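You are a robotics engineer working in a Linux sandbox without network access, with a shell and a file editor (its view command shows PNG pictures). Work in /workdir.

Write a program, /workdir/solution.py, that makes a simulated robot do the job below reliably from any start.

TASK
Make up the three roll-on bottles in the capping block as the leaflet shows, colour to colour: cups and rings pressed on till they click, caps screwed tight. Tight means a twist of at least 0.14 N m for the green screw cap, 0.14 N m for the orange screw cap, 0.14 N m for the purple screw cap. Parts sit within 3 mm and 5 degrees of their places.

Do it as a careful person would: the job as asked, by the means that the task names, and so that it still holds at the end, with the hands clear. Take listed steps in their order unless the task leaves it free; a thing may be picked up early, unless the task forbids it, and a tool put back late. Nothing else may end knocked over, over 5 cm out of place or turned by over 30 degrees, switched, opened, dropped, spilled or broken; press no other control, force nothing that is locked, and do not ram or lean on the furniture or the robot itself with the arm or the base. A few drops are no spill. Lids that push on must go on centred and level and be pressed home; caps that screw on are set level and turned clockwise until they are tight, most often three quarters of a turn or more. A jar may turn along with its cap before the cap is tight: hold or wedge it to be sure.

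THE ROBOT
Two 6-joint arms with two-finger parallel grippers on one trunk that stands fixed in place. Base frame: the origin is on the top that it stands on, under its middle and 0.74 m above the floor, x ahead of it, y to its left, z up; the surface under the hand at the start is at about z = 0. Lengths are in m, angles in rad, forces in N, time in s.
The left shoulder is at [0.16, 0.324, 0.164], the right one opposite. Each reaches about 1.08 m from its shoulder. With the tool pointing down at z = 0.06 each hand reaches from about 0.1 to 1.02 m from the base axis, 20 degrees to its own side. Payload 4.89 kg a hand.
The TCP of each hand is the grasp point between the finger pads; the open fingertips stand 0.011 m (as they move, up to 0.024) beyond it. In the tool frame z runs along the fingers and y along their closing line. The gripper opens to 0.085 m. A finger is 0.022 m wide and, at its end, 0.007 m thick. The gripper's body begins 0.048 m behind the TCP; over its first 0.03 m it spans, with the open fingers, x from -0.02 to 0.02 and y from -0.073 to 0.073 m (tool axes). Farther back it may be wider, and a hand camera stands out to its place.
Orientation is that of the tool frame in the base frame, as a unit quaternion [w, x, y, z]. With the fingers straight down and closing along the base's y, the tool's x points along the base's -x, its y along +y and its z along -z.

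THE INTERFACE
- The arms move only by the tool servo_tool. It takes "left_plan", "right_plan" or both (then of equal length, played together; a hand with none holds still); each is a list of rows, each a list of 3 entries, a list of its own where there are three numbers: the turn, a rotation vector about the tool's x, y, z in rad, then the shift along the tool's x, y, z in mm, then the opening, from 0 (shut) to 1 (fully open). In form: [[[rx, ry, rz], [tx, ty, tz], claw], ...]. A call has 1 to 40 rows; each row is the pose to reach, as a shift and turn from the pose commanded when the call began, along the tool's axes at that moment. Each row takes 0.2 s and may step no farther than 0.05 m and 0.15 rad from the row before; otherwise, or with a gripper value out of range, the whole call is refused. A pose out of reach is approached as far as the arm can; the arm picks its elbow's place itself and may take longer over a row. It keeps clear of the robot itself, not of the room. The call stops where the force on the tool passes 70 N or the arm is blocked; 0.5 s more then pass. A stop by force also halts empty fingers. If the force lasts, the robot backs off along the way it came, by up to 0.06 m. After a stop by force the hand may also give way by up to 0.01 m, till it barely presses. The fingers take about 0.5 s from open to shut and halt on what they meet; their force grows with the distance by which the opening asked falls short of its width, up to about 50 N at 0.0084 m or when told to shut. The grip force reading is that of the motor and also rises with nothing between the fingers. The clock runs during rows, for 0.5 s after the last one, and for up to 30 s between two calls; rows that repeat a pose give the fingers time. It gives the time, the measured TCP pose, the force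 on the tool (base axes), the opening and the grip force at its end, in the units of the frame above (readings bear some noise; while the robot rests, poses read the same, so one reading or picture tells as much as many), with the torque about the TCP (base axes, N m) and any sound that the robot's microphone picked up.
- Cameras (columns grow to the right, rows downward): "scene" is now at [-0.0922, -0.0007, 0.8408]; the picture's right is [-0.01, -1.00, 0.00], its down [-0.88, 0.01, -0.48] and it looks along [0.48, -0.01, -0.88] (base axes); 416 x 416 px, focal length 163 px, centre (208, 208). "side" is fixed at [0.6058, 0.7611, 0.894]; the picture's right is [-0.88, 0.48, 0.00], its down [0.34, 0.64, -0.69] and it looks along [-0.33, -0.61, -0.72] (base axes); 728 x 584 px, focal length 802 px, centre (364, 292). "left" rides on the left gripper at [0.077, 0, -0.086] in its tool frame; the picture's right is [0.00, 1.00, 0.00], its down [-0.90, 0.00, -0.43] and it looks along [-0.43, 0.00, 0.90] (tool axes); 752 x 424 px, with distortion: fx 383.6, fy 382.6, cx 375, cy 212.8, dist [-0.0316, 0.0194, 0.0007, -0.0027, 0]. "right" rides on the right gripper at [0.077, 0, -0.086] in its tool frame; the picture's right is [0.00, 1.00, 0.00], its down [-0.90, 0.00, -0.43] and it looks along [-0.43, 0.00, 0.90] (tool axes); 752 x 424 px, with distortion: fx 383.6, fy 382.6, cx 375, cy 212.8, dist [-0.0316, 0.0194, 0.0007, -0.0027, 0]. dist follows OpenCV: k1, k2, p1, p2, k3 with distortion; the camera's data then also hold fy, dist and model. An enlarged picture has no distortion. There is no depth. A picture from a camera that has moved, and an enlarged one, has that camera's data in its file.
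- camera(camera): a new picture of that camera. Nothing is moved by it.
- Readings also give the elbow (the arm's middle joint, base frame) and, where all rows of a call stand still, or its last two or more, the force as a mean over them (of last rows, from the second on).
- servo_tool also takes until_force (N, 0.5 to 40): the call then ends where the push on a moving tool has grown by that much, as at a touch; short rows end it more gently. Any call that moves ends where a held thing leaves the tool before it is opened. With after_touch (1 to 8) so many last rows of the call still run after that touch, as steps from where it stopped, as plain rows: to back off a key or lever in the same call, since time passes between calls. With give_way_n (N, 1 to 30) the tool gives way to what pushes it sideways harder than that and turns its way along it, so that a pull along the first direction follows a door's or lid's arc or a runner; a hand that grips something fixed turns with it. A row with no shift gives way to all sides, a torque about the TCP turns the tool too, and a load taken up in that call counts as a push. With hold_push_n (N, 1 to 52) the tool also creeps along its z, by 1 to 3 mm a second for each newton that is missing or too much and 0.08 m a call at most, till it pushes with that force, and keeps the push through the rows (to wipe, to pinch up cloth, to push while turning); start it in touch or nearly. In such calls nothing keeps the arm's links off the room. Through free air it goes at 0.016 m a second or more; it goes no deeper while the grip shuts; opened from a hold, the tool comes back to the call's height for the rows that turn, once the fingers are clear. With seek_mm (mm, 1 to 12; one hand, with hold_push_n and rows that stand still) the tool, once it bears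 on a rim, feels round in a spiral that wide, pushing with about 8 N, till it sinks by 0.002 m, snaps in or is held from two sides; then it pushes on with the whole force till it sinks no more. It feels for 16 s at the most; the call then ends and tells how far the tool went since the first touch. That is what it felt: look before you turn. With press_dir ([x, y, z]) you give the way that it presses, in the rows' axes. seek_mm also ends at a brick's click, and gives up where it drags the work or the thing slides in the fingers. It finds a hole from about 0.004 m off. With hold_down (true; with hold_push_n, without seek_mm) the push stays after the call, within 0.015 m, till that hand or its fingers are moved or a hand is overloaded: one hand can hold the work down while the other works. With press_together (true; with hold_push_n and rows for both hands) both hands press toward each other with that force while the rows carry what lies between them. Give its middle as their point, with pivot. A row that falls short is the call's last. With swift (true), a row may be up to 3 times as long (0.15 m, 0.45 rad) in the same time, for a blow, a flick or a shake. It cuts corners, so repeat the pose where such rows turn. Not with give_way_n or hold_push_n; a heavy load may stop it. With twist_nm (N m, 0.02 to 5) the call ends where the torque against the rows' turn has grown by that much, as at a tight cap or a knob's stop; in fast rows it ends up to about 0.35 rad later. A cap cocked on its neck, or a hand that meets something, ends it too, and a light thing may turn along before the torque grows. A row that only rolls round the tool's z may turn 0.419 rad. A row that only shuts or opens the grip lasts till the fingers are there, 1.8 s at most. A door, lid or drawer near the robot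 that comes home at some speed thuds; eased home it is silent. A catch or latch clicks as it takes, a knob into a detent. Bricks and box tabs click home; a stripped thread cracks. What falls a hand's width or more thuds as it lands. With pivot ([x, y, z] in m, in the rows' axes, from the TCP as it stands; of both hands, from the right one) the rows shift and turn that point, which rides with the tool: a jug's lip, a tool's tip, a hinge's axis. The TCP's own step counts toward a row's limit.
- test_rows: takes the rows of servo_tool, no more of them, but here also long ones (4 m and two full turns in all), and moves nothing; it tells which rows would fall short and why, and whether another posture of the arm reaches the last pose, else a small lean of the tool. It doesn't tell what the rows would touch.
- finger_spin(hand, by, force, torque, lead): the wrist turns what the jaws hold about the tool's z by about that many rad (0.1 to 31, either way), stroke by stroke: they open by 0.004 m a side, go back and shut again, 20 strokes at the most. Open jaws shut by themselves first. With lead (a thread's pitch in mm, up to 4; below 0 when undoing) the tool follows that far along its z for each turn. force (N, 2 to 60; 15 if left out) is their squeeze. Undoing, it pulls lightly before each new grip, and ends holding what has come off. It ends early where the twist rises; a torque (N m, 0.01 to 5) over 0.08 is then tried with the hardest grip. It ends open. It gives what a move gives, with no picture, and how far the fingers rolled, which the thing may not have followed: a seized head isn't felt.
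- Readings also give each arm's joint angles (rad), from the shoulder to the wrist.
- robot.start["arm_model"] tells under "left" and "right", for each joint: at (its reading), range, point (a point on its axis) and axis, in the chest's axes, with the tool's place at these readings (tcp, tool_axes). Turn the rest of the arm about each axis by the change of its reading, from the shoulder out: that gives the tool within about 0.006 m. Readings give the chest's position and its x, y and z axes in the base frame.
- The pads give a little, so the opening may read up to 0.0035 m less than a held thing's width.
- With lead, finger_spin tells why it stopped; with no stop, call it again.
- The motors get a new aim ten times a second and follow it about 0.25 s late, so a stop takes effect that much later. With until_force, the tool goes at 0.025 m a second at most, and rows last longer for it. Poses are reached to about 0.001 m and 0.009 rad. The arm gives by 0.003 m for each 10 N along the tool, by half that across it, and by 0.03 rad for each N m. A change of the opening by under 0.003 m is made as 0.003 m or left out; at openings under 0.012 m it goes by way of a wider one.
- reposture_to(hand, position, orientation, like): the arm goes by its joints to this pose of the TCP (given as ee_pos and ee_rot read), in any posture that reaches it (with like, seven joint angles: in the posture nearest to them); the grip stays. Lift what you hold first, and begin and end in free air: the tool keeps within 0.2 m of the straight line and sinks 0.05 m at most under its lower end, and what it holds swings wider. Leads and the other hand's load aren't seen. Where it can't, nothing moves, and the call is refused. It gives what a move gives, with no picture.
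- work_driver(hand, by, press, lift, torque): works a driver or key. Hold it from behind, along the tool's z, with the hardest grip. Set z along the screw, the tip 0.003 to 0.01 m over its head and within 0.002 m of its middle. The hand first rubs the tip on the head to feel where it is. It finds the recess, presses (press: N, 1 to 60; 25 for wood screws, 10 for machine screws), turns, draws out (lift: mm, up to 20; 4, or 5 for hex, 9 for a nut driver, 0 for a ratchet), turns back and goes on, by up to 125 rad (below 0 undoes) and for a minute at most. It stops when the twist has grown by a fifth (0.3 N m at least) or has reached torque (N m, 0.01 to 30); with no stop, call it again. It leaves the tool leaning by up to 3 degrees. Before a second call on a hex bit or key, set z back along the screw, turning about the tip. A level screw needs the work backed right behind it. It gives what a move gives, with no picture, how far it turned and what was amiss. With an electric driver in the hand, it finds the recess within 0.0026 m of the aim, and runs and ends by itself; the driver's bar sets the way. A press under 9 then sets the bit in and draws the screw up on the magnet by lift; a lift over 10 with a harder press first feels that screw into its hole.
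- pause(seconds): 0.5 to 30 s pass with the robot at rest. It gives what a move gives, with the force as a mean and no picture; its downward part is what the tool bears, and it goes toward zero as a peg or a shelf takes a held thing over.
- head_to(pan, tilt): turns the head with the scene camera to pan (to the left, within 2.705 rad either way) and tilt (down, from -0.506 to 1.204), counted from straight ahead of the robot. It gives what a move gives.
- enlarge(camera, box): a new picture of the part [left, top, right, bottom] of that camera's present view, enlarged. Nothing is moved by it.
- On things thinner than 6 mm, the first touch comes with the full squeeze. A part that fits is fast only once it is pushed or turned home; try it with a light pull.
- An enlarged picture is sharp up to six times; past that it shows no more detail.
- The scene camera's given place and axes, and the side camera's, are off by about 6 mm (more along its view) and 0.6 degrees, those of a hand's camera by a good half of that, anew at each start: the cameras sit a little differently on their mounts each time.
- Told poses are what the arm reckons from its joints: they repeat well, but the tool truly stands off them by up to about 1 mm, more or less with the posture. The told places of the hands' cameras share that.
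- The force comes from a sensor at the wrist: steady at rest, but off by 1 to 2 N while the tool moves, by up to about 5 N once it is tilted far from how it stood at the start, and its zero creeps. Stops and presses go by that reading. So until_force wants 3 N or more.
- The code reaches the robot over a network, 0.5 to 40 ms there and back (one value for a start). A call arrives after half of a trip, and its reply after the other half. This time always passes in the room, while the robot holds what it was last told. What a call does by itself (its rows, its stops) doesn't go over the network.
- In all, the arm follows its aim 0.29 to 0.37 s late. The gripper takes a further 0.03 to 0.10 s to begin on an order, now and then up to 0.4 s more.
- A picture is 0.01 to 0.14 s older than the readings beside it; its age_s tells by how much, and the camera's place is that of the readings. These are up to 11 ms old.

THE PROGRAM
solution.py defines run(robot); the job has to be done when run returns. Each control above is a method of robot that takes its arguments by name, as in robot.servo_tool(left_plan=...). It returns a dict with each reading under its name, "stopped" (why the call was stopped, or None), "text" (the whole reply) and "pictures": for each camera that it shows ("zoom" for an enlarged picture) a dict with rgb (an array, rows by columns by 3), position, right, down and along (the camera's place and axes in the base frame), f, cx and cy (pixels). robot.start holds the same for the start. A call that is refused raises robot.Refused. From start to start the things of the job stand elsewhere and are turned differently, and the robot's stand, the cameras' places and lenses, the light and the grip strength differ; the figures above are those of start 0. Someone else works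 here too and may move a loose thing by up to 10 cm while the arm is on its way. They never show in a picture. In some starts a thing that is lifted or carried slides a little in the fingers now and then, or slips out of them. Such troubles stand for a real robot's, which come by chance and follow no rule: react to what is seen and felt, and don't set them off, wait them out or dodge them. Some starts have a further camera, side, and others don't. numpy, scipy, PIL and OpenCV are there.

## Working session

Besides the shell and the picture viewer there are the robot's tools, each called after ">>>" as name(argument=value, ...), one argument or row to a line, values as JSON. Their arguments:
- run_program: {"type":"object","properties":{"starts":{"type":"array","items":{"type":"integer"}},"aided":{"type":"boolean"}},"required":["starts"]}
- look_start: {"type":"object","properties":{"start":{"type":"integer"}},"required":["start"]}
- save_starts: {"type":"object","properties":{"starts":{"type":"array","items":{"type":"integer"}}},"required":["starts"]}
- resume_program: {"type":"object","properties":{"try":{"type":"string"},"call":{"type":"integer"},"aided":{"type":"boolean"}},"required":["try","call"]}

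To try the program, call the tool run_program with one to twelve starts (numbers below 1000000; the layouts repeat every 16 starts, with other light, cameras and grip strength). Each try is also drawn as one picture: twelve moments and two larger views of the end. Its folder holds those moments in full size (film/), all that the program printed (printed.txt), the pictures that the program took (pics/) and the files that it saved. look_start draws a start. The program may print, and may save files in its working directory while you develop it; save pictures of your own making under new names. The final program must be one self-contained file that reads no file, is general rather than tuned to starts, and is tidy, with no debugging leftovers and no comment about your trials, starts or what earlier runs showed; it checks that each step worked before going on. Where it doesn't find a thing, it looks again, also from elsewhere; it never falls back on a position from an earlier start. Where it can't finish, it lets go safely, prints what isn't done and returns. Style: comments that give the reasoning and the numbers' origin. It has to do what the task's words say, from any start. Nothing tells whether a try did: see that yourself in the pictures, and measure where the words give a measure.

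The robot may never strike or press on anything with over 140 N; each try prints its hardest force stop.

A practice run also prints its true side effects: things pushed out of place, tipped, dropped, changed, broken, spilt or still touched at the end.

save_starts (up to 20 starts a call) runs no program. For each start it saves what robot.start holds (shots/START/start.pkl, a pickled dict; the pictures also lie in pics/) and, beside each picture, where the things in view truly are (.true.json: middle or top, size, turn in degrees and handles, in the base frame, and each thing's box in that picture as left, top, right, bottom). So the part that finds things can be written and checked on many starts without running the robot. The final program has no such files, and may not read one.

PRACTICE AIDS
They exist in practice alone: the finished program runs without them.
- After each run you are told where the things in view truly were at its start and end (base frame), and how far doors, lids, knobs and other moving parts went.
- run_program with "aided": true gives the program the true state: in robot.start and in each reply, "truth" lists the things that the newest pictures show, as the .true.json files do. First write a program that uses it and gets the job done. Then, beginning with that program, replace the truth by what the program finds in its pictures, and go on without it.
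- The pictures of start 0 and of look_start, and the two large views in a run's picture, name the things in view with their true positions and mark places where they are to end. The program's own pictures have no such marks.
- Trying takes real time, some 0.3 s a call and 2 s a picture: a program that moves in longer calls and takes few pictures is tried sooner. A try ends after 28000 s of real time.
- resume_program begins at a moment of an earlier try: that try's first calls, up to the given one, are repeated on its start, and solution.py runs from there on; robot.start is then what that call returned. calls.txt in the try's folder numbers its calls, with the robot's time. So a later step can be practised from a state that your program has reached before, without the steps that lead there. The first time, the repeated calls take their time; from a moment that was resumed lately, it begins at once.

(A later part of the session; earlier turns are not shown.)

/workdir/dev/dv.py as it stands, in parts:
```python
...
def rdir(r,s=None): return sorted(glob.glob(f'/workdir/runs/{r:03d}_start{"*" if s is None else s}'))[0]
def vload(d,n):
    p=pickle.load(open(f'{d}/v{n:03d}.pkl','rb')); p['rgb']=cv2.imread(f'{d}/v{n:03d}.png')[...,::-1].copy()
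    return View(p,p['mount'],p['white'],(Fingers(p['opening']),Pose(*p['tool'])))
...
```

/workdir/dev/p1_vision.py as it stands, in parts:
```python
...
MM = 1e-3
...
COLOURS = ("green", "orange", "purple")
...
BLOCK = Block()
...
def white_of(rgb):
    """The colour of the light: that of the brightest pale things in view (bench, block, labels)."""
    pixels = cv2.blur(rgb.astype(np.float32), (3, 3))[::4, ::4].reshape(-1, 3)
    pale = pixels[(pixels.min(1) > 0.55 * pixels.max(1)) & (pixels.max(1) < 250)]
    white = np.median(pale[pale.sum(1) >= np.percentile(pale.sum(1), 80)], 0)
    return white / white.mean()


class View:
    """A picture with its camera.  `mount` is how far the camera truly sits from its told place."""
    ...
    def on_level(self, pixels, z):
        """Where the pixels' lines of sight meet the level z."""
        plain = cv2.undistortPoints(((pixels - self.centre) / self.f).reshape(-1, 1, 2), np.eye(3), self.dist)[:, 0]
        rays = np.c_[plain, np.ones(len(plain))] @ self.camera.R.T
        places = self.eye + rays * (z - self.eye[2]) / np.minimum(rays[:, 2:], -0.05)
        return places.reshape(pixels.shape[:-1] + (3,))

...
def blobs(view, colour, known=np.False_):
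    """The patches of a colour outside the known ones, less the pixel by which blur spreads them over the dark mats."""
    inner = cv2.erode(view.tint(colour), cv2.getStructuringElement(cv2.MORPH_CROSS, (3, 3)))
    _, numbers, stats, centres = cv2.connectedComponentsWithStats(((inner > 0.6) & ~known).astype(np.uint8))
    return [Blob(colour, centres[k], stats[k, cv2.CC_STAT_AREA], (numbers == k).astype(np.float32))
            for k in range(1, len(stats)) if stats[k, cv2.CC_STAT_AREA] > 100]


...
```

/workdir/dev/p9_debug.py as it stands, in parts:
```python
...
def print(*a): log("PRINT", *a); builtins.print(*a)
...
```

```bash
cd /workdir && sed -n 334,346p dev/p1_vision.py && cat dev/p2_arm.py && cat dev/p9_debug.py
```

```text
        return self.f[0] / self.camera.into(points)[..., 2]

    def tint(self, colour):
        """About 1 on plastic of that colour, lit or shaded, and 0 on everything otherwise coloured."""
        if colour not in self.tints:
            r, g, b = np.moveaxis(self.balanced, -1, 0)
            top = self.balanced.max(-1) + 6     # the 6 keeps the grain of black things from counting as colour
            if colour == "white":
                raw = np.minimum(1.2 - 4 * (top - 6 - self.balanced.min(-1)) / top, 2 * top / np.percentile(top, 95))
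            elif colour == "green":
                raw = (g - np.maximum(r, b)) / top / 0.4
            elif colour == "purple":
                raw = np.minimum(b - g, 3 * (r - g)) / top / 0.5


# ---------------------------------------------------------------- the arms

OPEN = 0.085                        # the gripper's full opening


class Trouble(Exception):
    """A step didn't go as it should: the job looks again and tries anew."""


class Rig:
    """The robot, its latest readings and the clicks that it has heard."""

    def __init__(self, robot):
        self.robot, self.reading, self.clicks = robot, robot.start, 0

    def call(self, control, **arguments):
        reply = getattr(self.robot, control)(**arguments)
        if "left_ee_pos" in reply:
            self.reading = reply
        self.clicks += "snap" in str(reply.get("heard"))
        return reply


def posture(heading, lean=0.0):
    """Tool axes with a level closing line.  At heading 0 the camera is on the robot's side; a lean raises it."""
    return yaw(heading) @ pitch(lean) @ DOWN


def heading_of(tool):
    return float(np.arctan2(-tool.R[0, 1], tool.R[1, 1]))


def hull(opening):
    """Points all over the fingers, their links, the gripper's body, the wrist and the camera, in the tool's frame."""
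    half, tip = opening / 2, tip_depth(opening)
    boxes = [((-0.011, 0.011), (half, half + 0.008), (tip - 0.012, tip)),
             ((-0.011, 0.011), (half, half + 0.016), (tip - 0.043, tip - 0.012)),
             ((-0.02, 0.02), (half, half + 0.03), (-0.048, tip - 0.043)),
             ((-0.02, 0.02), (0, 0.073), (-0.078, -0.048)),
             ((-0.04, 0.04), (0, 0.05), (-0.2, -0.078)),
             ((0.04, 0.1), (0, 0.025), (-0.115, -0.072))]
    points = np.vstack([list(product(*(np.linspace(a, b, 2 + int((b - a) / 0.018)) for a, b in box))) for box in boxes])
    return np.vstack([points, points * [1, -1, 1]])


class Arm:
    """One arm with its gripper and its camera."""
    WRIST, OFFSET = 0.242, 0.133    # from the arm model: TCP to wrist, and the wrist's offset from the arm's plane
    ROLL = 2.85                     # of the last joint's 3.05 rad either way, this much is used

    def __init__(self, rig, side):
        self.rig, self.side = rig, side
        self.sign = 1 if side == "left" else -1
        start = rig.robot.start
        self.base = start["chest position"] + np.array(start["arm_model"][side]["point"][0]) @ start["chest axes"]
        self.mount, self.white = np.zeros(6), np.ones(3)
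        self.claw = min(self.read("opening"), OPEN)
        # Rows count from the commanded pose, which isn't told: `aim` is the reckoning of it.
        self.aim, self.free_moves = self.pose, 1
        self.lens = None

    def read(self, name):
        return self.rig.reading[f"{self.side}_{name}"]

    @property
    def pose(self):
        return Pose(np.array(self.read("ee_pos"), float), Rotation.from_quat(np.roll(self.read("ee_rot"), -1)).as_matrix())

    def bearing(self, tool):
        """The direction of the arm's plane at a tool pose; it is also the heading in the middle of the wrist's roll."""
        wrist = tool.along(-self.WRIST).p - self.base
        return np.arctan2(wrist[1], wrist[0]) + self.sign * np.arcsin(min(1.0, self.OFFSET / flat(wrist)))

    def roll(self, tool):
        return wrapped(heading_of(tool) - self.bearing(tool))

    def sticks_out_to(self, tool):
        """How far to its own side the arm's wrist housing reaches: 0.1 m back and 0.187 m out from the wrist."""
        bearing = self.bearing(tool)
        ahead = self.sign * np.sin(bearing)
        return self.sign * tool.along(-self.WRIST).p[1] - 0.1 * ahead + 0.187 * np.cos(bearing) + 0.045 * abs(ahead)

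    def between(self, first, last, step):
        """Poses along a straight line; the heading goes the way round that the wrist can roll."""
        a, b = (self.bearing(tool) + self.roll(tool) for tool in (first, last))
        level = yaw(-a) @ first.R
        swing = rotvec(level.T @ yaw(-b) @ last.R)
        count = 1 + int(max(np.linalg.norm(last.p - first.p) / step, (abs(b - a) + np.linalg.norm(swing)) / 0.14))
        return [Pose(first.p + u * (last.p - first.p), yaw(a + u * (b - a)) @ level @ turn(u * swing))
                for u in np.arange(1, count + 1) / count]

    def rows(self, poses):
        return {self.side + "_plan": [[rotvec(self.aim.R.T @ pose.R).tolist(), (self.aim.into(pose.p) / MM).tolist(),
                                       float(self.claw / OPEN)] for pose in poses]}

    def play(self, poses, **options):
        """Runs the poses as rows, and tells whether the hand got to the last one."""
        reply = self.rig.call("servo_tool", **self.rows(poses), **options)
        arrived = not reply["stopped"] and not any("out of reach" in key for key in reply)
        now, goal = self.pose, poses[-1]
        if not arrived or "hold_push_n" in options or np.linalg.norm(now.p - goal.p) > 2.5 * MM:
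            self.aim, self.free_moves = now, 0
        else:
            # Each move ends up to a millimetre off by chance, so the reckoning follows the mean of several.
            self.free_moves += 1
            share = max(1 / self.free_moves, 0.25)
            self.aim = Pose(goal.p + share * (now.p - goal.p), goal.R @ turn(share * rotvec(goal.R.T @ now.R)))
        return arrived

    def move(self, *goals, step=0.035, **options):
        """Goes through the goals and comes to rest at the last, unless it is stopped."""
        poses = [pose for first, last in zip((self.aim, *goals), goals) for pose in self.between(first, last, step)]
        poses += poses[-1:] * 2
        return all(self.play(poses[k:k + 40], **options) for k in range(0, len(poses), 40))

    def go(self, *goals, **options):
        if not self.move(*goals, **options):
            raise Trouble(f"the {self.side} hand was stopped on its way")

    def feel(self, goal, force):
        """Moves slowly toward the goal, and tells whether it met that force on the way."""
        return not self.move(goal, step=2 * MM, until_force=force)

    def grip(self, opening):
        self.claw = float(np.clip(opening, 0, OPEN))
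        self.play([self.aim] * 3)

    def reaches(self, *goals):
        return "every row is in reach" in self.rig.call("test_rows", **self.rows(goals))["text"]

    def view(self, picture):
        return View(picture, self.mount, self.white, (Fingers(self.read("opening")), self.pose))

    def look(self):
        view = self.view(self.rig.call("camera", camera=self.side)["pictures"][self.side])
        self.lens = view, self.pose
        return view

    def look_at(self, solids):
        """An enlarged picture of the solids, with 8 mm to spare round them."""
        wide, tool = self.lens
        points = tool.out(self.pose.into(np.vstack([pose.out(shape.corners) for shape, pose in solids])))
        pixels, spare = wide.project(points), 8 * MM * wide.scale(points).max()
        low = np.clip(pixels.min(0) - spare, 0, wide.size - 80)
        high = np.clip(pixels.max(0) + spare, low + 80, wide.size)
        box = [int(value) for value in (*low, *high)]
        return self.view(self.rig.call("enlarge", camera=self.side, box=box)["pictures"]["zoom"])


# ================= development only: logging
import builtins, pickle, time, traceback, os
LOG = open("log.txt", "w")
T0 = time.time()
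def log(*a): builtins.print(*a, file=LOG, flush=True)
def print(*a): log("PRINT", *a); builtins.print(*a)
np.set_printoptions(suppress=True, precision=1, linewidth=200)
def brief(x):
    if isinstance(x, Thing): return f"<{x.colour} {x.kind} {brief(x.pose)} s={x.score:.2f}>"
    if isinstance(x, Fit): return f"fit({brief(x.pose)} agree={x.agree:.2f})"
    if isinstance(x, Pose): return f"{x.p/MM} h={x.heading()/DEG:.1f} lean={lean_of(x.R[:,2]*np.sign(x.R[2,2]))[:2]/DEG}"
    if isinstance(x, Arm): return x.side
    if isinstance(x, View): return f"view{x.picture['n']}"
    if isinstance(x, Shape): return [k for k in SHAPES if SHAPES[k] is x][0]
    if isinstance(x, Block): return "block"
    if isinstance(x, (list, tuple)): return "[" + ", ".join(brief(y) for y in x[:5]) + "]"
    if isinstance(x, np.ndarray): return str(x / MM) if x.ndim == 1 else f"R(h={heading_of(Pose(0,x))/DEG:.0f},lean={np.arcsin(x[2,0])/DEG:.0f})"
    if isinstance(x, float): return f"{x:.4g}"
    return str(x)[:60]
DEPTH = [0]
def traced(f, name, nargs=9, enter=True):
    def g(*a, **k):
        args = ", ".join(brief(x) for x in [y for y in a if not isinstance(y, (Job, Bench))][:nargs])
        if enter: log("  " * DEPTH[0] + f"{name}({args})")
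        DEPTH[0] += 1; t = time.time()
        try: r = f(*a, **k)
        finally: DEPTH[0] -= 1
        if r is not None: log("  " * DEPTH[0] + f"{name}{'' if enter else '('+args+')'} -> {brief(r)} [{time.time()-t:.1f}s]")
        return r
    return g
_call = Rig.call; N = [0]; JOB = []
def call(self, control, **a):
    t = time.time(); r = _call(self, control, **a); N[0] += 1; pad = "  " * DEPTH[0] + f"#{N[0]} "
    if control in ("camera", "enlarge"):
        p = list(r["pictures"].values())[0]; p["n"] = N[0]; arm = getattr(JOB[0], a["camera"])
        d = dict(p); d["rgb"] = None
        d.update(side=arm.side, tool=tuple(arm.pose), opening=arm.read("opening"), mount=arm.mount, white=arm.white, truth=r.get("truth"))
        pickle.dump(d, open(f"v{N[0]:03d}.pkl", "wb")); cv2.imwrite(f"v{N[0]:03d}.png", p["rgb"][..., ::-1])
        log(pad + f"{control} {a['camera']}" + "".join(f"\n{pad}   truth {t['name']} {t['centre']} yaw {t['yaw']} tilt {t['tilt']} z {t['foot_top_z']}" for t in (r.get("truth") or []) if (control == "enlarge" or t["tilt"] > 3) and "leaflet" not in t["name"]))
    elif control == "test_rows":
        if "every row is in reach" not in r["text"]: log(pad + "test_rows " + r["text"][:100].replace("\n", " "))
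    else:
        h = "left" if "left_plan" in a or a.get("hand") == "left" else "right"; arm = getattr(JOB[0], h)
        opts = {k: v for k, v in a.items() if "plan" not in k and k != "press_dir"}
        ex = {k: r[k] for k in r if ("reach" in k or not k.startswith(("left", "right", "chest", "head"))) and k not in ("text", "pictures", "truth", "t") and r[k] is not None}
        q = arm.pose
        log(pad + f"{h[0]} t={r['t']:.0f}/{time.time()-T0:.0f} n={len(a.get(h+'_plan',[]))} {q.p/MM} h={heading_of(q)/DEG:.0f} l={np.arcsin(q.R[2,0])/DEG:.0f} j7={r[h+'_joint angles'][6]:.2f} F={r[h+'_ft_force']} Tz={r[h+'_ft_torque'][2]} op={r[h+'_opening']*1000:.1f} g={r[h+'_grasp_force']} {opts or ''} {str(ex)[:400] if ex else ''}")
    return r
Rig.call = call
_init = Job.__init__
def init(self, robot): JOB.append(self); _init(self, robot)
Job.__init__ = init
for n in dir(Job):
    if not n.startswith("_") and n not in ("travel", "lookout", "take_turn", "grasp", "seating", "over", "lowered", "check_grip", "do", "outside", "holding") and callable(getattr(Job, n)):
        setattr(Job, n, traced(getattr(Job, n), n, 3))
_find, _identify, _take_in = find, identify, Bench.take_in
INNER = [0]
def find(view, solids, *a, **k):
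    t = time.time(); r = _find(view, solids, *a, **k)
    if not INNER[0]:
        log("  " * DEPTH[0] + f"find {brief(view)} {[brief(s) for s, _ in solids]} -> {brief(r)} moved {(r.pose.p-solids[0][1].p)/MM} [{time.time()-t:.1f}s]")
        pickle.dump(dict(n=view.picture["n"], solids=[(brief(s), tuple(r.pose @ solids[0][1].inverse() @ p)) for s, p in solids], prior=tuple(solids[0][1]),
                         others=[(brief(s), tuple(p)) for s, p in (a[1] if len(a) > 1 else [])], doubt=a[0], axes=a[2] if len(a) > 2 else np.eye(3), agree=r.agree), open("fits.pkl", "ab"))
    return r
def take_in(self, view):
    before = list(self.loose); INNER[0] = 1; t = time.time()
    try: _take_in(self, view)
    finally: INNER[0] = 0
    for x in before:
        if not any(x is y for y in self.loose): log("  " * DEPTH[0] + "GONE", brief(x))
    for x in self.loose:
        if not any(x is y for y in before): log("  " * DEPTH[0] + "NEW", brief(x))
    log("  " * DEPTH[0] + f"take_in {time.time()-t:.1f}s")
Bench.take_in = take_in
calibrate = traced(calibrate, "calibrate", 0, False)
_run = run
def run(robot):
    try: _run(robot)
    except Exception: log(traceback.format_exc()); raise
    log("END", time.time() - T0)
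```

```bash
cd /workdir && sed -n 1,260p dev/p3_job.py
```

```text
# ---------------------------------------------------------------- what is where

# For each kind of part, in the leaflet's order (in mm):
#   width  where it is gripped;  tip  the fingertips' height over its foot there;
#   seat   the height of its foot over the bottle's when it is home;
#   rim    the height of what it can come down on if it is off centre;
#   sunk   it is well in once its foot is lower than this;
#   press  the opening at which both fingertips bear on its top, if it has to click.
Kind = namedtuple("Kind", "width tip seat rim sunk press")
KINDS = {name: Kind(*np.array(row) * MM) for name, row in {
    "bottle": (44.8, 46, 0, 22, 5, 0),
    "cup": (28.5, 5.5, 71, 80, 77, 16),
    "ball": (20, 4, 81, 91, 90, 0),
    "ring": (29.2, 1.2, 86, 95, 88.7, 18.5),
    "cap": (35.9, 14, 66, 92, 76, 0)}.items()}


def pillars(solids):
    """Upright cylinders (x, y, radius, top) that enclose the solids."""
    result = []
    for shape, pose in solids:
        if shape is BLOCK:
            grid = product(*(np.linspace(-half + 0.014, half - 0.014, 2 + int(half / 0.015)) for half in BLOCK.HALF))
            result += [(*pose.out(np.array([x, y, 0]))[:2], 0.02, BLOCK.height) for x, y in grid]
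        else:
            corners, middle = pose.out(shape.corners), pose.out(UP * shape.height / 2)[:2]
            radii, heights = np.linalg.norm(corners[:, :2] - middle, axis=1), corners[:, 2]
            shoulder = np.interp(0.85, (0, 1), (heights.min(), heights.max()))
            result += [(*middle, radii.max(), shoulder), (*middle, radii[heights > shoulder].max(), heights.max())]
    return np.reshape(result, (-1, 4))


def lacking(points, posts, margin):
    """How much higher the points would have to be to clear the pillars by the margin."""
    near = np.linalg.norm(points[:, None, :2] - posts[:, :2], axis=2) < posts[:, 2] + margin
    return np.max(posts[:, 3] + margin - points[:, 2:], where=near, initial=-1.0)


class Bench:
    """What is known of the block, the parts that are fitted in it and the loose ones."""

    def __init__(self):
        self.block, self.slots, self.loose = None, {}, []
        self.fitted = {colour: {} for colour in COLOURS}    # kind: the height of its foot over the bottle's
        self.seats = {}             # each bottle's pose in the block's frame

    def pocket(self, colour):
        return self.block @ standing(0, self.slots[colour] * BLOCK.PITCH, BLOCK.FLOOR)

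    def bottle(self, colour):
        return self.block @ self.seats[colour] if self.fitted[colour] else self.pocket(colour)

    def stack(self, colour):
        return [Thing(kind, "white" if kind == "ball" else colour, self.bottle(colour).along(height), 1.0)
                for kind, height in self.fitted[colour].items()]

    def things(self):
        return self.loose + [thing for colour in COLOURS for thing in self.stack(colour)]

    def solids(self, thing=None, colour=None):
        """All solids but that loose thing and that colour's stack."""
        things = [other for other in self.loose if other is not thing]
        things += [other for each in COLOURS if each != colour for other in self.stack(each)]
        return [other.solid for other in things] + ([(BLOCK, self.block)] if self.block else [])

    def forget(self, thing):
        self.loose = [other for other in self.loose if other is not thing]

    def matching(self, kind, colour):
        return [thing for thing in self.loose if thing.kind == kind and thing.colour in (colour, "white")]

    def missing(self, kind, colour):
        if kind == "ball":
            return sum(thing.kind == "ball" for thing in self.things()) < len(COLOURS)
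        return kind not in self.fitted[colour] and not self.matching(kind, colour)

    def explained(self, view, colour):
        """The part of a picture that the known things of a colour fill."""
        outlines = [thing.pose.out(SHAPES[thing.kind].corners) for thing in self.things() if thing.colour == colour]
        outlines.append(self.block.out(BLOCK.label(self.slots[colour]) + rectangle(0.011, 0.032)[0]))
        mask = np.zeros(view.rgb.shape[:2], np.uint8)
        for points in outlines:
            if view.within(view.project(points)).any():
                cv2.fillConvexPoly(mask, cv2.convexHull(np.round(view.project(points)).astype(np.int32)), 1)
        return cv2.dilate(mask, np.ones((7, 7), np.uint8)) > 0

    def take_in(self, view):
        """Forgets the loose parts that a wide picture shows to be gone, and adds those that are missing."""
        for thing in self.loose:
            seen, right = view.cover(*thing.solid, thing.colour, self.solids(thing))
            if seen > 0.5 and right < 0.5:
                self.forget(thing)
        for colour in COLOURS:
            kinds = [kind for kind in KINDS if kind != "ball" and self.missing(kind, colour)]
            found = [identify(view, blob, kinds, self.solids())
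                     for blob in blobs(view, colour, self.explained(view, colour)) if kinds]
            for thing in sorted(found, key=lambda thing: -thing.score):
                if thing.score > 0.33 and self.missing(thing.kind, colour):
                    self.loose.append(thing)
        if self.missing("ball", "white"):
            for ball in sorted(spot_balls(view, self.solids()), key=lambda thing: -thing.score):
                apart = all(flat(ball.middle - thing.middle) > 0.018 for thing in self.things())
                if ball.score > 0.8 and apart and self.missing("ball", "white"):
                    self.loose.append(ball)


# ---------------------------------------------------------------- the job

HOVER = 0.06        # backed off by this, the camera sees the goal past the fingers and past what they hold
GAP = 16 * MM       # the fingers open by this much more than a part's width
SQUEEZE = 3 * MM    # asking for this much less than the width grips with about 19 N, which dents nothing
TIGHT = 0.21        # N m: half as much again as the 0.14 asked for, to allow for the thread's and the sensor's share


class Job:
    def __init__(self, robot):
        self.rig, self.bench = Rig(robot), Bench()
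        self.left, self.right = Arm(self.rig, "left"), Arm(self.rig, "right")
        self.arm = self.left        # the arm at work
        self.held = None            # the part in its hand, with its pose in the tool's frame
        self.room = None            # how far ahead and how far to the right the bench is known to be free

    # ---- getting about

    def travel(self, arm, goal):
        """Up as far as is needed to clear everything, across, and down to the goal."""
        points = hull(arm.claw)
        if self.held and arm is self.arm:
            points = np.vstack([points, self.held.pose.out(SHAPES[self.held.kind].corners[::8])])
        posts, height = pillars(self.bench.solids()), max(arm.aim.p[2], goal.p[2])
        for pose in [arm.aim, *arm.between(arm.aim, goal, 0.02)]:
            height = max(height, pose.p[2] + lacking(pose.out(points), posts, 15 * MM))
        arm.go(*(pose.shifted((height - pose.p[2]) * UP) for pose in (arm.aim, goal)), goal)

    def lookout(self, arm, ahead=0.0, aside=0.28):
        """A pose from which the camera looks steeply down on a field of about 0.3 by 0.6 m."""
        return Pose(self.bench.block.p + [ahead, arm.sign * aside, 0.29], posture(0, 15 * DEG))

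    def take_turn(self, arm):
        """Gets the other arm out of the way, over its own mat."""
        self.arm, other = arm, self.left if arm is self.right else self.right
        rest = self.lookout(other, aside=0.33 if other is self.left else 0.28)
        if np.linalg.norm(other.aim.p - rest.p) > 0.02:
            self.travel(other, rest)

    # ---- finding things

    def find_block(self, arm):
        """Looks along the bench ahead till all three labels show; gives that view."""
        for x, y in product((0.3, 0.4, 0.22), (0.0, -0.12, 0.12)):
            self.travel(arm, Pose(np.array([x, y, 0.25]), DOWN))
            view = arm.look()
            arm.white = white_of(view.rgb)
            view = arm.view(view.picture)
            labels = spot_labels(view)
            if len(labels) == len(COLOURS):
                slots = dict(zip(sorted(labels, key=lambda colour: labels[colour][1]), (-1, 0, 1)))
                block = block_from(labels, slots)
                if block:
                    self.bench.block, self.bench.slots = block, slots
                    return view
        raise Trouble("the block isn't to be seen")

    def calibrate(self, arm):
        """The camera sits up to 7 mm off its told place; views of the empty block from all round tell how."""
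        for _ in range(3):
            views = [self.find_block(arm)]
            for aside, height, heading in ((0, 0.14, 1.3), (0.07, 0.115, 0), (-0.07, 0.115, 0), (0, 0.14, -1.3)):
                arm.go(self.bench.block @ Pose(np.array([0, aside, height]), posture(heading)))
                views.append(arm.look())
            mount, block, agree = calibrate(views, self.bench.block, self.bench.slots, [])
            if agree > 0.6:
                arm.mount, self.bench.block = mount, block
                return
        raise Trouble(f"the {arm.side} camera can't be set up on the block")

    def search(self, done, arms):
        """Looks over the bench from one place after another, till `done()`."""
        for (ahead, aside), arm in product(((0, 0.28), (0.08, 0.28), (-0.07, 0.24), (0.06, 0.02), (-0.08, 0.02)), arms):
            if done():
                return
            if aside < 0.2:
                self.take_turn(arm)
            self.travel(arm, self.lookout(arm, ahead, aside))
            self.bench.take_in(arm.look())

    def prepare(self):
        self.calibrate(self.right)
        self.take_turn(self.left)
        self.calibrate(self.left)
        self.search(lambda: not any(self.bench.missing(*part) for part in product(KINDS, COLOURS)), (self.left, self.right))
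        places = np.array([thing.middle for thing in self.bench.loose] + [self.bench.block.p + [0.08, -0.3, 0]])
        self.room = places[:, 0].max() + 0.04, 0.05 - places[:, 1].min()

    def locate(self, kind, colour):
        arms = (self.left, self.right)
        self.search(lambda: self.bench.matching(kind, colour), arms)
        things = self.bench.matching(kind, colour)
        if not things:
            raise Trouble("it isn't to be seen")
        return min(things, key=lambda thing: flat(thing.middle - self.bench.block.p))

    # ---- picking up

    def grasp(self, thing, R):
        """The tool's pose for gripping a standing part.  Leaning, the pads cross it from their lowest corner."""
        kind, slope = KINDS[thing.kind], R[2, 0]
        x = -7 * MM * np.clip(slope / 0.3, -1, 1)
        crossing = thing.pose.p + UP * (kind.tip + (11 * MM - abs(x)) * abs(slope))
        return Pose(crossing - R @ [x, 0, tip_depth(kind.width)], R)

    def choose_grasp(self, arm, thing):
        """The plainest turn of the tool that is in reach and keeps clear of the other things and the wall."""
        posts, points = pillars(self.bench.solids(thing)), hull(KINDS[thing.kind].width + GAP)
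        posts = posts[np.linalg.norm(posts[:, :2] - thing.middle[:2], axis=1) < 0.16]
        headings = wrapped(thing.pose.heading() + np.array([0, np.pi])) if thing.kind == "bottle" else np.arange(-8, 9) * 15 * DEG
        choices = []
        for heading, lean in product(headings, np.arange(0, 46, 5) * DEG):
            tool = self.grasp(thing, posture(heading, lean))
            if abs(arm.roll(tool)) < arm.ROLL:
                placed = tool.out(points)
                crowded = sum(cost * (lacking(placed, posts, margin) > 0)
                              for margin, cost in ((2 * MM, 20), (6 * MM, 2), (12 * MM, 0.3)))
                choices.append((crowded + 300 * self.outside(arm, tool, placed) + 3 * lean + 0.2 * abs(heading), tool))
        refused = []
        for _, tool in sorted(choices, key=lambda choice: choice[0]):
            # What the arm can reach depends on where its wrist is.
            wrist = tool.along(-arm.WRIST).p
            if all(np.linalg.norm(wrist - other) > 0.015 for other in refused) and len(refused) < 25:
                if arm.reaches(tool.along(-HOVER), tool):
                    return tool.R
                refused.append(wrist)
        raise Trouble("it is out of reach")

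    def outside(self, arm, tool, points):
        """How far the hand goes beyond the room that the parts show to be free.

        A wall stands a little to the right of them, and the leaflet leans back from just behind them.
        """
        right = arm.sticks_out_to(tool) - self.room[1] if arm is self.right else 0.0
        return max(0.0, right, (points[:, 0] - 0.6 * points[:, 2]).max() - self.room[0])

    def measure(self, arm, thing, sideways):
        """A loose part's pose from a close look; forgets the part if it isn't there."""
        doubt = slack(sideways, sideways, 0.3, about_z=4 * (thing.kind == "bottle"))
        view, others = arm.look_at([thing.solid]), self.bench.solids(thing)
        pose, agree = find(view, [thing.solid], doubt + slack(z=2.0), others)
        levels = np.array([0, MAT, BLOCK.height] + [MAT + 4.5 * MM] * (thing.kind == "ball"))
        level = levels[np.abs(levels - pose.p[2]).argmin()]
        if abs(level - pose.p[2]) < 4 * MM:
            pose = pose.shifted((view.eye - pose.p) * (level - pose.p[2]) / (view.eye[2] - pose.p[2]))
            pose, agree = fit(view, [(SHAPES[thing.kind], pose)], doubt, others)
        self.bench.forget(thing)
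        if agree < 0.4 or view.cover(SHAPES[thing.kind], pose, thing.colour, others)[1] < 0.75:
            raise Trouble("it isn't where it was")
        self.bench.loose.append(thing._replace(pose=pose))
        return self.bench.loose[-1]
```

```bash
cd /workdir && sed -n 261,491p dev/p3_job.py
```

```text
    def pick(self, kind, colour):
        thing = self.locate(kind, colour)
        arm = self.left if thing.middle[1] > self.bench.block.p[1] else self.right
        self.take_turn(arm)
        width, R = KINDS[kind].width, self.choose_grasp(arm, thing)
        arm.claw = width + GAP
        self.travel(arm, self.grasp(thing, R).along(-HOVER))
        self.bench.take_in(arm.look())
        if not any(other is thing for other in self.bench.loose):
            raise Trouble("it has been moved")
        thing = self.measure(arm, thing, 2.5)
        if kind == "bottle":
            R = yaw(wrapped(2 * (thing.pose.heading() - heading_of(arm.aim))) / 2) @ R
        tool = self.grasp(thing, R)
        arm.go(tool.along(-0.045))
        arm.go(tool, step=5 * MM, until_force=6)
        thing = self.measure(arm, thing, 1.2)
        if np.linalg.norm(self.grasp(thing, R).p - arm.pose.p) > 1.5 * MM:
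            arm.go(self.grasp(thing, R), until_force=6)
        arm.grip(width - SQUEEZE)
        self.bench.forget(thing)
        pose = arm.pose.inverse() @ thing.pose
        self.held = thing._replace(pose=pose.shifted(-pose.out(UP * KINDS[kind].tip) * [0, 1, 0]))
        self.check_grip(arm)
        arm.go(arm.aim.shifted(0.02 * UP), step=7 * MM)

    def holding(self, arm):
        return self.held is not None and arm.read("opening") > arm.claw + 0.5 * SQUEEZE

    def check_grip(self, arm):
        if not self.holding(arm):
            raise Trouble("it isn't in the fingers")

    # ---- putting in place

    def seating(self, arm, colour, height):
        """The tool's pose at which the held part's foot is that high over the bottle's, on its axis."""
        goal = self.bench.bottle(colour).along(height)
        if self.held.kind != "bottle":
            # A round part goes on at any turn: take the one that has the camera on the robot's side.
            goal = Pose(goal.p, yaw(-heading_of(self.held.pose.inverse())))
        return goal @ self.held.pose.inverse()

    def see_stack(self, view, colour, others):
        """Corrects the pose of a bottle with all that is on it, or that of the block if the pocket is empty."""
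        bench = self.bench
        others = bench.solids(colour=colour) + others
        if bench.fitted[colour]:
            solids = [thing.solid for thing in bench.stack(colour)]
            pose, agree = find(view, solids, slack(1.5, 1.5, 0.2, 0, 0, 3), others)
            if agree > 0.3:
                bench.seats[colour] = bench.block.inverse() @ pose
        else:
            pose, agree = find(view, [(BLOCK, bench.block)], slack(1.5, 1.5, 0.2, about_z=1), others)
            if agree > 0.3:
                bench.block = pose
        if agree <= 0.3:
            raise Trouble("the bottle's place doesn't look as it should")

    def see_held(self, arm, view, colour):
        """Corrects the held part's pose: between flat pads it can slide along them and swing about the closing line."""
        shape, tool = SHAPES[self.held.kind], arm.pose
        doubt = slack(1.0, 0.4, 1.0, 0.5, 3 * (self.held.kind != "ball"), 1)
        pose, agree = find(view, [(shape, tool @ self.held.pose)], doubt, self.bench.solids(), tool.R)
        if agree < 0.3:
            raise Trouble("it doesn't sit in the fingers as it should")
        self.held = self.held._replace(pose=tool.inverse() @ pose)

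    def set_in(self, arm, colour):
        bench, name = self.bench, self.held.kind
        kind = KINDS[name]
        self.travel(arm, self.seating(arm, colour, kind.rim).along(-HOVER + 0.01))
        self.check_grip(arm)
        part = (SHAPES[name], arm.pose @ self.held.pose)
        view = arm.look_at([part] + [thing.solid for thing in bench.stack(colour)]) if bench.fitted[colour] else arm.look()
        self.see_held(arm, view, colour)
        self.see_stack(view, colour, [(SHAPES[name], arm.pose @ self.held.pose)])
        arm.go(self.seating(arm, colour, kind.rim + 0.015), step=0.015)
        arm.feel(self.seating(arm, colour, kind.seat - 4 * MM), 5)

        def height():
            return bench.bottle(colour).into(arm.pose.out(self.held.pose.p))[2]

        self.check_grip(arm)
        if height() > kind.sunk:
            arm.play([arm.aim] * 2, hold_push_n=8, seek_mm=3, press_dir=(-UP @ arm.aim.R).tolist())
        if height() > kind.sunk:
            raise Trouble("it doesn't go in")
        arm.grip(kind.width + 0.01)
        if name == "bottle":
            bench.seats[colour] = bench.block.inverse() @ bench.pocket(colour)
        bench.fitted[colour][name] = kind.seat + {"cup": MM, "ring": MM, "cap": 6 * MM}.get(name, 0)
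        self.held = None
        arm.go(arm.aim.shifted(0.03 * UP), step=0.01)

    def over(self, colour, height, opening, heading=0.0):
        """The upright tool's pose at which its fingertips are that high over the bottle's foot, on its axis."""
        return Pose(self.bench.bottle(colour).along(height + tip_depth(opening)).p, posture(heading))

    def inspect(self, arm, colour):
        """A close look at a bottle from the robot's side.  Gives how far its top part stands above its seat."""
        bench = self.bench
        top = bench.stack(colour)[-1]
        self.travel(arm, self.over(colour, KINDS[top.kind].seat + SHAPES[top.kind].height + 0.03, arm.claw))
        view = arm.look_at([thing.solid for thing in bench.stack(colour)])
        self.see_stack(view, colour, [])
        return self.see_top(view, colour) if top.kind != "bottle" else 0.0

    def see_top(self, view, colour):
        bench = self.bench
        *below, top = bench.stack(colour)
        tilt = 2 * (top.kind != "ball")
        pose, agree = find(view, [top.solid], slack(0.25, 0.25, 2, tilt, tilt),
                           bench.solids(colour=colour) + [thing.solid for thing in below])
        if agree < 0.3 or pose.tilt() > 6 * DEG:
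            raise Trouble("it doesn't sit on the bottle as it should")
        return bench.bottle(colour).into(pose.p)[2] - KINDS[top.kind].seat

    def press(self, arm, name, colour):
        """Presses a cup or ring home with both fingertips, till it clicks."""
        kind = KINDS[name]
        top = kind.seat + SHAPES[name].height
        self.inspect(arm, colour)
        if self.rig.clicks == self.clicks:
            arm.claw = kind.press
            arm.go(self.over(colour, top + 0.01, kind.press), step=0.01)
            arm.feel(self.over(colour, top - 0.02, kind.press), 36)
            if self.rig.clicks == self.clicks:
                arm.play([arm.aim] * 20, hold_push_n=50)
            arm.go(self.over(colour, top + 0.03, kind.press), step=0.01)
        if self.rig.clicks == self.clicks:
            raise Trouble("it doesn't click")
        self.bench.fitted[colour][name] = kind.seat

    def take_cap(self, arm, colour, heading):
        kind = KINDS["cap"]
        arm.claw = kind.width + 0.012
        tool = self.over(colour, self.bench.fitted[colour]["cap"] + 0.02, kind.width, heading)
        arm.go(tool.shifted(max(0.0, arm.aim.p[2] - tool.p[2]) * UP), tool)
        zero = arm.read("ft_torque")[2]
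        arm.grip(kind.width - SQUEEZE)
        return zero

    def stroke(self, arm, colour):
        """One clockwise stroke of the wrist on the cap; tells whether it came tight."""
        zero = self.take_cap(arm, colour, arm.bearing(arm.aim) + arm.ROLL)
        start, tight = arm.pose.p[2], False
        # The light push starts the thread and follows it down; the stroke leaves 0.9 rad for the steps after it.
        rolls = np.arange(0.24, 2 * arm.ROLL - 0.8, 0.24)
        if not arm.play([arm.aim @ standing(0, 0, 0, roll) for roll in rolls], hold_push_n=4, twist_nm=0.14):
            # That stop takes the twist off, so it is read in small steps that end with the twist still on.
            for _ in range(12):
                arm.go(arm.aim @ standing(0, 0, 0, 0.07))
                tight = arm.read("ft_torque")[2] - zero >= TIGHT
                if tight:
                    break
        fitted = self.bench.fitted[colour]
        fitted["cap"] = max(fitted["cap"] + arm.pose.p[2] - start, KINDS["cap"].seat)
        arm.grip(KINDS["cap"].width + 0.012)
        return tight

    def screw(self, arm, colour):
        self.inspect(arm, colour)
        if not any(self.stroke(arm, colour) for _ in range(6)):
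            raise Trouble("it doesn't come tight")
        if self.inspect(arm, colour) > 2 * MM:
            raise Trouble("it jams before it is down")
        # The bottle has turned along as far as its pocket lets it: turn it back by the cap, which takes no twist.
        for _ in range(3):
            off = self.bench.seats[colour].heading()
            if abs(off) < 2 * DEG:
                return
            self.take_cap(arm, colour, 0.0)
            arm.go(arm.aim @ standing(0, 0, 0, off))
            arm.grip(KINDS["cap"].width + 0.012)
            self.bench.seats[colour] @= standing(0, 0, 0, -off)
            self.inspect(arm, colour)
        raise Trouble("the bottle doesn't stand square")

    def fit_part(self, kind, colour):
        if kind not in self.bench.fitted[colour]:
            if not self.held:
                self.pick(kind, colour)
            self.clicks = self.rig.clicks
            self.set_in(self.arm, colour)
        if KINDS[kind].press:
            self.press(self.arm, kind, colour)
        elif kind == "cap":
            self.screw(self.arm, colour)
        else:
            self.inspect(self.arm, colour)

    def regroup(self):
        """After a trouble: backs the hand off and, if it is empty, looks at what lies under it."""
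        arm = self.arm
        if not self.holding(arm):
            if self.held:
                self.rig.call("pause", seconds=1.5)
                arm.look()
            self.held = None
            arm.grip(max(arm.claw, arm.read("opening") + 0.01))
        arm.move(arm.aim.shifted(0.05 * UP))
        if not self.held:
            self.bench.take_in(arm.look())

    def do(self):
        self.prepare()
        going = sorted(COLOURS, key=self.bench.slots.get)
        for kind in KINDS:
            for colour in going[::-1] if kind in ("ring", "cap") else going[:]:
                for attempt in range(5):
                    try:
                        self.fit_part(kind, colour)
                        break
                    except Trouble as trouble:
                        print(f"{colour} {kind}: {trouble}")
                        self.regroup()
                else:
                    going.remove(colour)
                    if self.held:
                        raise Trouble("still held")


def run(robot):
    job = Job(robot)
    try:
        job.do()
    except Trouble as trouble:
        print("Not done:", trouble)
    for arm in (job.left, job.right):
        arm.move(arm.aim.shifted(max(0.0, 0.3 - arm.aim.p[2]) * UP))
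```

```bash
cd /workdir && cat dev/dv.py dev/ov.py dev/lg.sh dev/summ.py dev/sub.py dev/build.sh dev/mont.py; ls; ls runs | tail -30; nproc; free -g
```

```text
import os; os.environ['OPENBLAS_NUM_THREADS']='1'
import pickle,sys,time,glob,json; sys.path.insert(0,'/workdir/dev')
from p1_vision import *
import p1_vision as PV
from mont import mont
np.set_printoptions(suppress=True,precision=2,linewidth=200)
def mnt(*a): return np.r_[np.array(a[:3])*MM,np.array(a[3:])*DEG]
M={(0,'left'):mnt(-0.79,0.28,-1.51,-0.1,0.19,0.28),(0,'right'):mnt(-2.2,-0.59,3.19,0,0.1,0.2),(3,'left'):mnt(-0.36,-1.05,0.52,-0.09,-0.13,-0.27),(3,'right'):mnt(0.54,-2.94,-2.36,-0.1,0.31,-0.31),(6,'left'):mnt(0.78,0.32,1.78,0.16,-0.39,-0.29),(6,'right'):mnt(-1.58,-0.34,7.37,-0.18,0.36,0.54)}
def load(f,hand,m=np.zeros(6),white=None,opening=0.085):
    p=pickle.load(open(f'/workdir/runs/{f}.pkl','rb'))
    v=View(p,m,white_of(p['rgb']) if white is None else white,(Fingers(opening),Pose(*p['pose'][hand]))); v.pic=p; return v
def overlay(v,solids,others=(),size=480,gain=1.6,A=None):
    if A is None: A=v.project(v.lines(solids,others)[0])
    if len(A)==0: A=v.project(solids[0][1].out(np.array([[0,0,0],[.02,.02,.02]])))
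    c=(A.min(0)+A.max(0))/2; h=max((A.max(0)-A.min(0)).max()*0.65,20); s=size/2/h
    im=cv2.warpAffine(np.clip((v.rgb/255)**0.75*255*gain/1.3,0,255).astype(np.uint8),np.array([[s,0,size/2-s*c[0]],[0,s,size/2-s*c[1]]]),(size,size),flags=cv2.INTER_CUBIC)[...,::-1].copy()
    for u in (A-c)*s+size/2: cv2.circle(im,tuple(np.round(u*8).astype(int)),8,(0,255,255),-1,shift=3)
    return im
def truth(s):
    T={}
    for f in glob.glob(f'/workdir/shots/{s%16}/pics/*true.json'):
        d=json.load(open(f))
        for t in (d if isinstance(d,list) else d.get('things',d)): T[t['name']+str(t['centre'])]=t
    return list(T.values())
def rdir(r,s=None): return sorted(glob.glob(f'/workdir/runs/{r:03d}_start{"*" if s is None else s}'))[0]
def vload(d,n):
    p=pickle.load(open(f'{d}/v{n:03d}.pkl','rb')); p['rgb']=cv2.imread(f'{d}/v{n:03d}.png')[...,::-1].copy()
    return View(p,p['mount'],p['white'],(Fingers(p['opening']),Pose(*p['tool'])))
def sol(L): return [(BLOCK if k=='block' else SHAPES[k],Pose(*p)) for k,p in L]
def fits(d):
    f=open(d+'/fits.pkl','rb'); out=[]
    while True:
        try: out.append(pickle.load(f))
        except EOFError: return out
# ov.py RUN START cols size view[:k] ...   overlays of logged fits
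from dv import *
d=rdir(int(sys.argv[1]),sys.argv[2]); F=fits(d); ims=[]
for a in sys.argv[5:]:
    n,k=(a.split(':')+['0'])[:2]; f=[x for x in F if x['n']==int(n)][int(k)]
    im=overlay(vload(d,int(n)),sol(f['solids']),sol(f['others']),size=int(sys.argv[4])); cv2.putText(im,f"{a} {f['agree']:.2f}",(3,14),0,0.5,(0,255,255),1); ims.append(im)
mont(ims,'/workdir/view/a.png',int(sys.argv[3]),int(sys.argv[4]))
#!/bin/sh
# lg.sh RUNDIR [from-regex] [n lines] : compact log
grep -v -e truth -e 'locate' -e 'search(' -e 'take_in ' -e 'measure ->' -e 'measure(' -e 'see_held(' -e 'see_stack(' -e ' camera ' -e ' enlarge ' -e 'pick(' -e 'pick ->' -e 'choose_grasp(' /workdir/runs/$1*/log.txt | sed -e 's/^ *//' -e "s/'stopped': \"stopped in //" -e 's/the force on the tool changed by as much.*/touch/' -e "s/{'until_force': \([0-9]*\)}/uf\1/" -e 's/  */ /g' -e 's/lean=\[-*0\. -*0\.\]//' -e 's/ j7=[-0-9.]*//' | awk -v pat="$2" 'f||$0~pat{f=1;print}' | cut -c1-${W:-190} | head -${3:-100}
# summ.py RUN [start] : one line per part
import sys,glob,re
for d in sorted(glob.glob(f'/workdir/runs/{int(sys.argv[1]):03d}_start{sys.argv[2] if len(sys.argv)>2 else "*"}'),key=lambda d:int(d.split('start')[1])):
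    print('==',d.split('/')[-1]); line=''; ctx=''
    for l in open(d+'/log.txt'):
        s=l.strip()
        if s.startswith('fit_part('): print(line) if line else 0; line=s[9:-1].replace(', ',' ')[:10].ljust(10)
        elif m:=re.match(r'(see_held|measure|see_stack|see_top|press|screw|set_in|inspect)\(',s): ctx=m[1]
        elif m:=re.match(r'choose_grasp -> R\(h=(\S+),lean=(\S+)\)',s): line+=f' h{m[1]}/{m[2]}'
        elif m:=re.match(r'find .*agree=([\d.]+)\) moved \[(.*?)\]',s):
            line+=f" {ctx[4:5].upper() if ctx.startswith('see') else 'm'}{m[1][1:]}"+(f"[{','.join(m[2].split())}]" if ctx=='see_held' or max(abs(float(x)) for x in m[2].split())>1.5 and ctx!='measure' else '')
        elif s.startswith('#') and ' t=' in s:
            z=re.search(r'\[(.*?)\]',s)[1].split()[2]
            if 'seek_mm' in s: line+=f' SEEK@{z}'
            elif m:=re.search(r"until_force': (\d+)\} \{",s): line+=f' uf{m[1]}@{z}'
            elif 'twist_nm' in s: line+=' tw'
            elif 'hold_push' in s: line+=' PUSH'
            if 'left the tool' in s: line+=f' SLIP@{z}'
            if m:=re.search(r"'heard': '(.*?)'",s): line+=' '+m[1]
        elif s.startswith(('PRINT','Traceback','END')): line+=' | '+s[:70]
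    print(line)
def sub(f,*pairs):
    f='/workdir/dev/'+f; s=open(f).read()
    for a,b in pairs:
        assert s.count(a)==1,(s.count(a),a)
        s=s.replace(a,b)
    open(f,'w').write(s)
def cut(f,first,last,new):
    f='/workdir/dev/'+f; s=open(f).read(); a=s.index(first); b=s.index(last,a) if last else len(s)
    open(f,'w').write(s[:a]+new+s[b:])
#!/bin/sh
# build.sh [final]
cd /workdir
if [ "$1" = final ]; then cat dev/p1_vision.py dev/p2_arm.py dev/p3_job.py > solution.py; else cat dev/p1_vision.py dev/p2_arm.py dev/p3_job.py dev/p9_debug.py > solution.py; fi
python -m py_compile solution.py && rm -rf __pycache__; python -m pyflakes solution.py 2>/dev/null | head; wc -l solution.py
import sys, cv2, numpy as np
def mont(files, out, cols=2, w=752, rot=False, gain=1.0, label=True):
    ims=[]
    for f in files:
        im=cv2.imread(f) if isinstance(f,str) else f
        if rot: im=im[::-1,::-1]
        im=cv2.resize(im,(w,int(im.shape[0]*w/im.shape[1])),interpolation=cv2.INTER_AREA if w<im.shape[1] else cv2.INTER_CUBIC)
        im=np.clip(im*gain,0,255).astype(np.uint8).copy()
        if label and isinstance(f,str): cv2.putText(im,f.split('/')[-1][:-4],(3,14),0,0.5,(0,255,255),1)
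        ims.append(im)
    h=max(i.shape[0] for i in ims)
    ims=[np.pad(i,((0,h-i.shape[0]),(0,0),(0,0))) for i in ims]
    while len(ims)%cols: ims.append(np.zeros_like(ims[0]))
    cv2.imwrite(out,np.vstack([np.hstack(ims[r:r+cols]) for r in range(0,len(ims),cols)]))
if __name__=='__main__':
    a=sys.argv[1:]
    mont(a[4:],a[0],int(a[1]),int(a[2]),rot='r' in a[3],gain=1.4 if 'g' in a[3] else 1)
dev
keep
pics
runs
shots
solution.py
start0
view
006_start0
006_start1
006_start10
006_start3
007_start0
008_start0
009_start0
010_start0
011_start0
012_start0
013_start0
014_start0
015_start0
016_start0
016_start1
016_start2
016_start3
017_start0
018_start1
018_start10
018_start11
018_start12
018_start13
018_start14
018_start4
018_start5
018_start6
018_start7
018_start8
018_start9
2
               total        used        free      shared  buff/cache   available
Mem:               3           0           3           0           0           3
Swap:              0           0           0
```

```bash
cd /workdir/dev && cat > t20.py <<'E'
from dv import *
for s in (6,12):
    d=rdir(18,s)
    for f in sorted(glob.glob(d+'/v0[0-2]*.pkl'))[:14]:
        n=int(f[-7:-4]); v=vload(d,n); w=white_of(v.rgb); v=View(v.picture,np.zeros(6),w,v.fingers)
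        out=[]
        for c in COLOURS:
            for b in blobs(v,c):
                patch=cv2.convexHull((v.on_level(np.argwhere(b.mask)[:,::-1],BLOCK.height)[:,:2]/MM).astype(np.float32))
                m,sd,_=cv2.minAreaRect(patch)
                if 45<max(sd)<70 and min(sd)<26: out.append(f"{c[0]} {np.round(m)} {max(sd):.1f}x{min(sd):.1f} sq{cv2.contourArea(patch)/sd[0]/sd[1]:.2f}")
        print(s,n,v.picture['side'],v.picture['tool'][0]*1000,w,out)
E
python t20.py; python mont.py ../view/a.png 2 752 - ../runs/018_start6/v002.png ../runs/018_start12/v033.png
```

```text
6 2 right [299.5  -0.1 250.2] [1.08 1.03 0.89] ['o [308. -53.] 58.5x17.4 sq0.98', 'o [612. -19.] 47.6x12.6 sq0.78', 'p [ 308. -133.] 58.9x17.5 sq0.99']
6 4 right [ 300.1 -119.7  250. ] [1.09 1.02 0.89] ['o [307. -50.] 57.9x17.3 sq0.99', 'o [612.   3.] 46.4x12.7 sq0.75', 'p [ 308. -129.] 58.4x17.3 sq0.99']
6 6 right [300.2 120.  250.2] [1.08 1.03 0.89] ['o [308. -56.] 58.8x17.5 sq0.99', 'o [615. -41.] 52.0x12.6 sq0.76', 'p [ 309. -137.] 58.8x17.5 sq0.99']
6 8 right [399.9  -0.5 250.2] [1.08 1.02 0.89] ['g [308.  27.] 56.7x10.0 sq0.99', 'o [309. -53.] 58.6x11.2 sq0.96', 'p [ 309. -133.] 59.2x11.8 sq0.97']
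6 10 right [ 399.7 -120.1  249.7] [1.08 1.02 0.9 ] ['o [308. -50.] 58.3x10.0 sq0.99', 'p [ 309. -130.] 58.4x10.6 sq0.98']
6 12 right [399.8 119.7 249.6] [1.08 1.03 0.89] ['g [309.  24.] 58.2x10.6 sq1.00', 'o [309. -56.] 59.1x11.7 sq0.98']
6 14 right [219.9   0.3 250. ] [1.09 1.03 0.89] ['o [310. -52.] 57.8x17.4 sq0.97', 'p [ 310. -132.] 58.1x16.4 sq0.98']
6 16 right [ 220.2 -120.1  249.9] [1.09 1.03 0.89] ['o [308. -49.] 57.4x16.4 sq0.99', 'p [ 309. -129.] 57.6x17.3 sq0.96']
6 18 right [219.8 120.1 249.8] [1.09 1.03 0.89] ['o [310. -55.] 58.5x17.5 sq0.97', 'p [ 312. -136.] 58.3x16.6 sq0.98']
12 2 right [299.9   0.4 250. ] [1.04 1.02 0.95] ['o [312. -49.] 56.4x16.7 sq0.99', 'p [ 311. -126.] 56.2x15.9 sq1.00']
12 4 right [ 300.5 -119.7  249.7] [1.04 1.02 0.94] ['o [312. -51.] 56.1x16.7 sq0.98', 'p [ 312. -128.] 56.3x16.7 sq0.98']
12 6 right [300.2 119.7 249.7] [1.04 1.01 0.95] ['o [310. -48.] 56.1x16.7 sq0.97', 'p [ 310. -126.] 55.4x16.7 sq0.97', 'p [ 450. -227.] 56.2x24.4 sq0.66']
12 8 right [399.8  -0.4 250. ] [1.04 1.01 0.95] ['g [312.  28.] 55.2x17.7 sq0.98', 'o [313. -49.] 56.7x17.7 sq0.99', 'p [ 312. -126.] 56.5x17.6 sq0.98']
12 10 right [348.5 -48.8 140.2] [1.03 1.01 0.95] ['o [310. -48.] 56.6x17.9 sq0.98', 'o [603.  11.] 69.9x15.3 sq0.74', 'p [589. -24.] 50.9x14.8 sq0.59']
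12 12 right [348.3  21.  114.5] [1.04 1.02 0.95] ['g [311.  28.] 56.1x17.5 sq0.99', 'o [311. -48.] 56.9x18.0 sq0.99', 'p [ 310. -121.] 48.7x18.0 sq0.91']
12 14 right [ 348.7 -118.7  114.9] [1.03 1.01 0.95] ['g [312.  24.] 53.3x17.3 sq0.92', 'o [312. -51.] 56.7x18.1 sq0.99', 'p [ 311. -127.] 56.9x17.9 sq0.99']
12 16 right [348.5 -48.9 140.4] [1.04 1.01 0.95] ['o [310. -51.] 56.7x18.1 sq0.99', 'p [ 310. -128.] 56.3x17.7 sq0.99']
12 19 left [299.7   0.3 249.6] [1.06 1.01 0.93] ['o [312. -55.] 57.3x17.5 sq0.99', 'p [ 312. -133.] 57.2x16.8 sq0.99']
12 21 left [ 299.8 -119.9  250.6] [1.06 1.01 0.93] ['o [311. -55.] 56.9x16.8 sq0.99', 'p [ 312. -133.] 56.6x16.7 sq0.99']
12 23 left [299.9 120.2 249.5] [1.06 1.01 0.93] ['g [312.  23.] 56.8x17.3 sq0.98', 'o [312. -55.] 57.3x16.8 sq1.00', 'p [ 313. -135.] 56.9x16.0 sq0.99', 'p [ 452. -231.] 47.8x18.4 sq0.68']
12 25 left [348.  -55.3 140.2] [1.06 1.01 0.93] ['g [313.  28.] 55.7x17.5 sq0.96', 'g [614.  46.] 59.1x14.2 sq0.58', 'o [313. -49.] 58.1x18.7 sq0.99', 'p [598. -23.] 48.5x15.5 sq0.57']
12 27 left [348.2  14.4 114.8] [1.07 1.01 0.92] ['g [311.  24.] 57.8x18.4 sq0.98', 'o [312. -54.] 58.6x18.5 sq1.00', 'p [ 312. -128.] 49.8x18.1 sq0.92']
12 29 left [ 348.4 -125.3  114.8] [1.06 1.01 0.93] ['g [311.  20.] 48.9x17.5 sq0.92', 'o [311. -54.] 58.0x18.7 sq0.99', 'p [ 311. -132.] 58.1x18.0 sq1.00', 'p [ 442. -268.] 63.4x5.8 sq0.87']
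```

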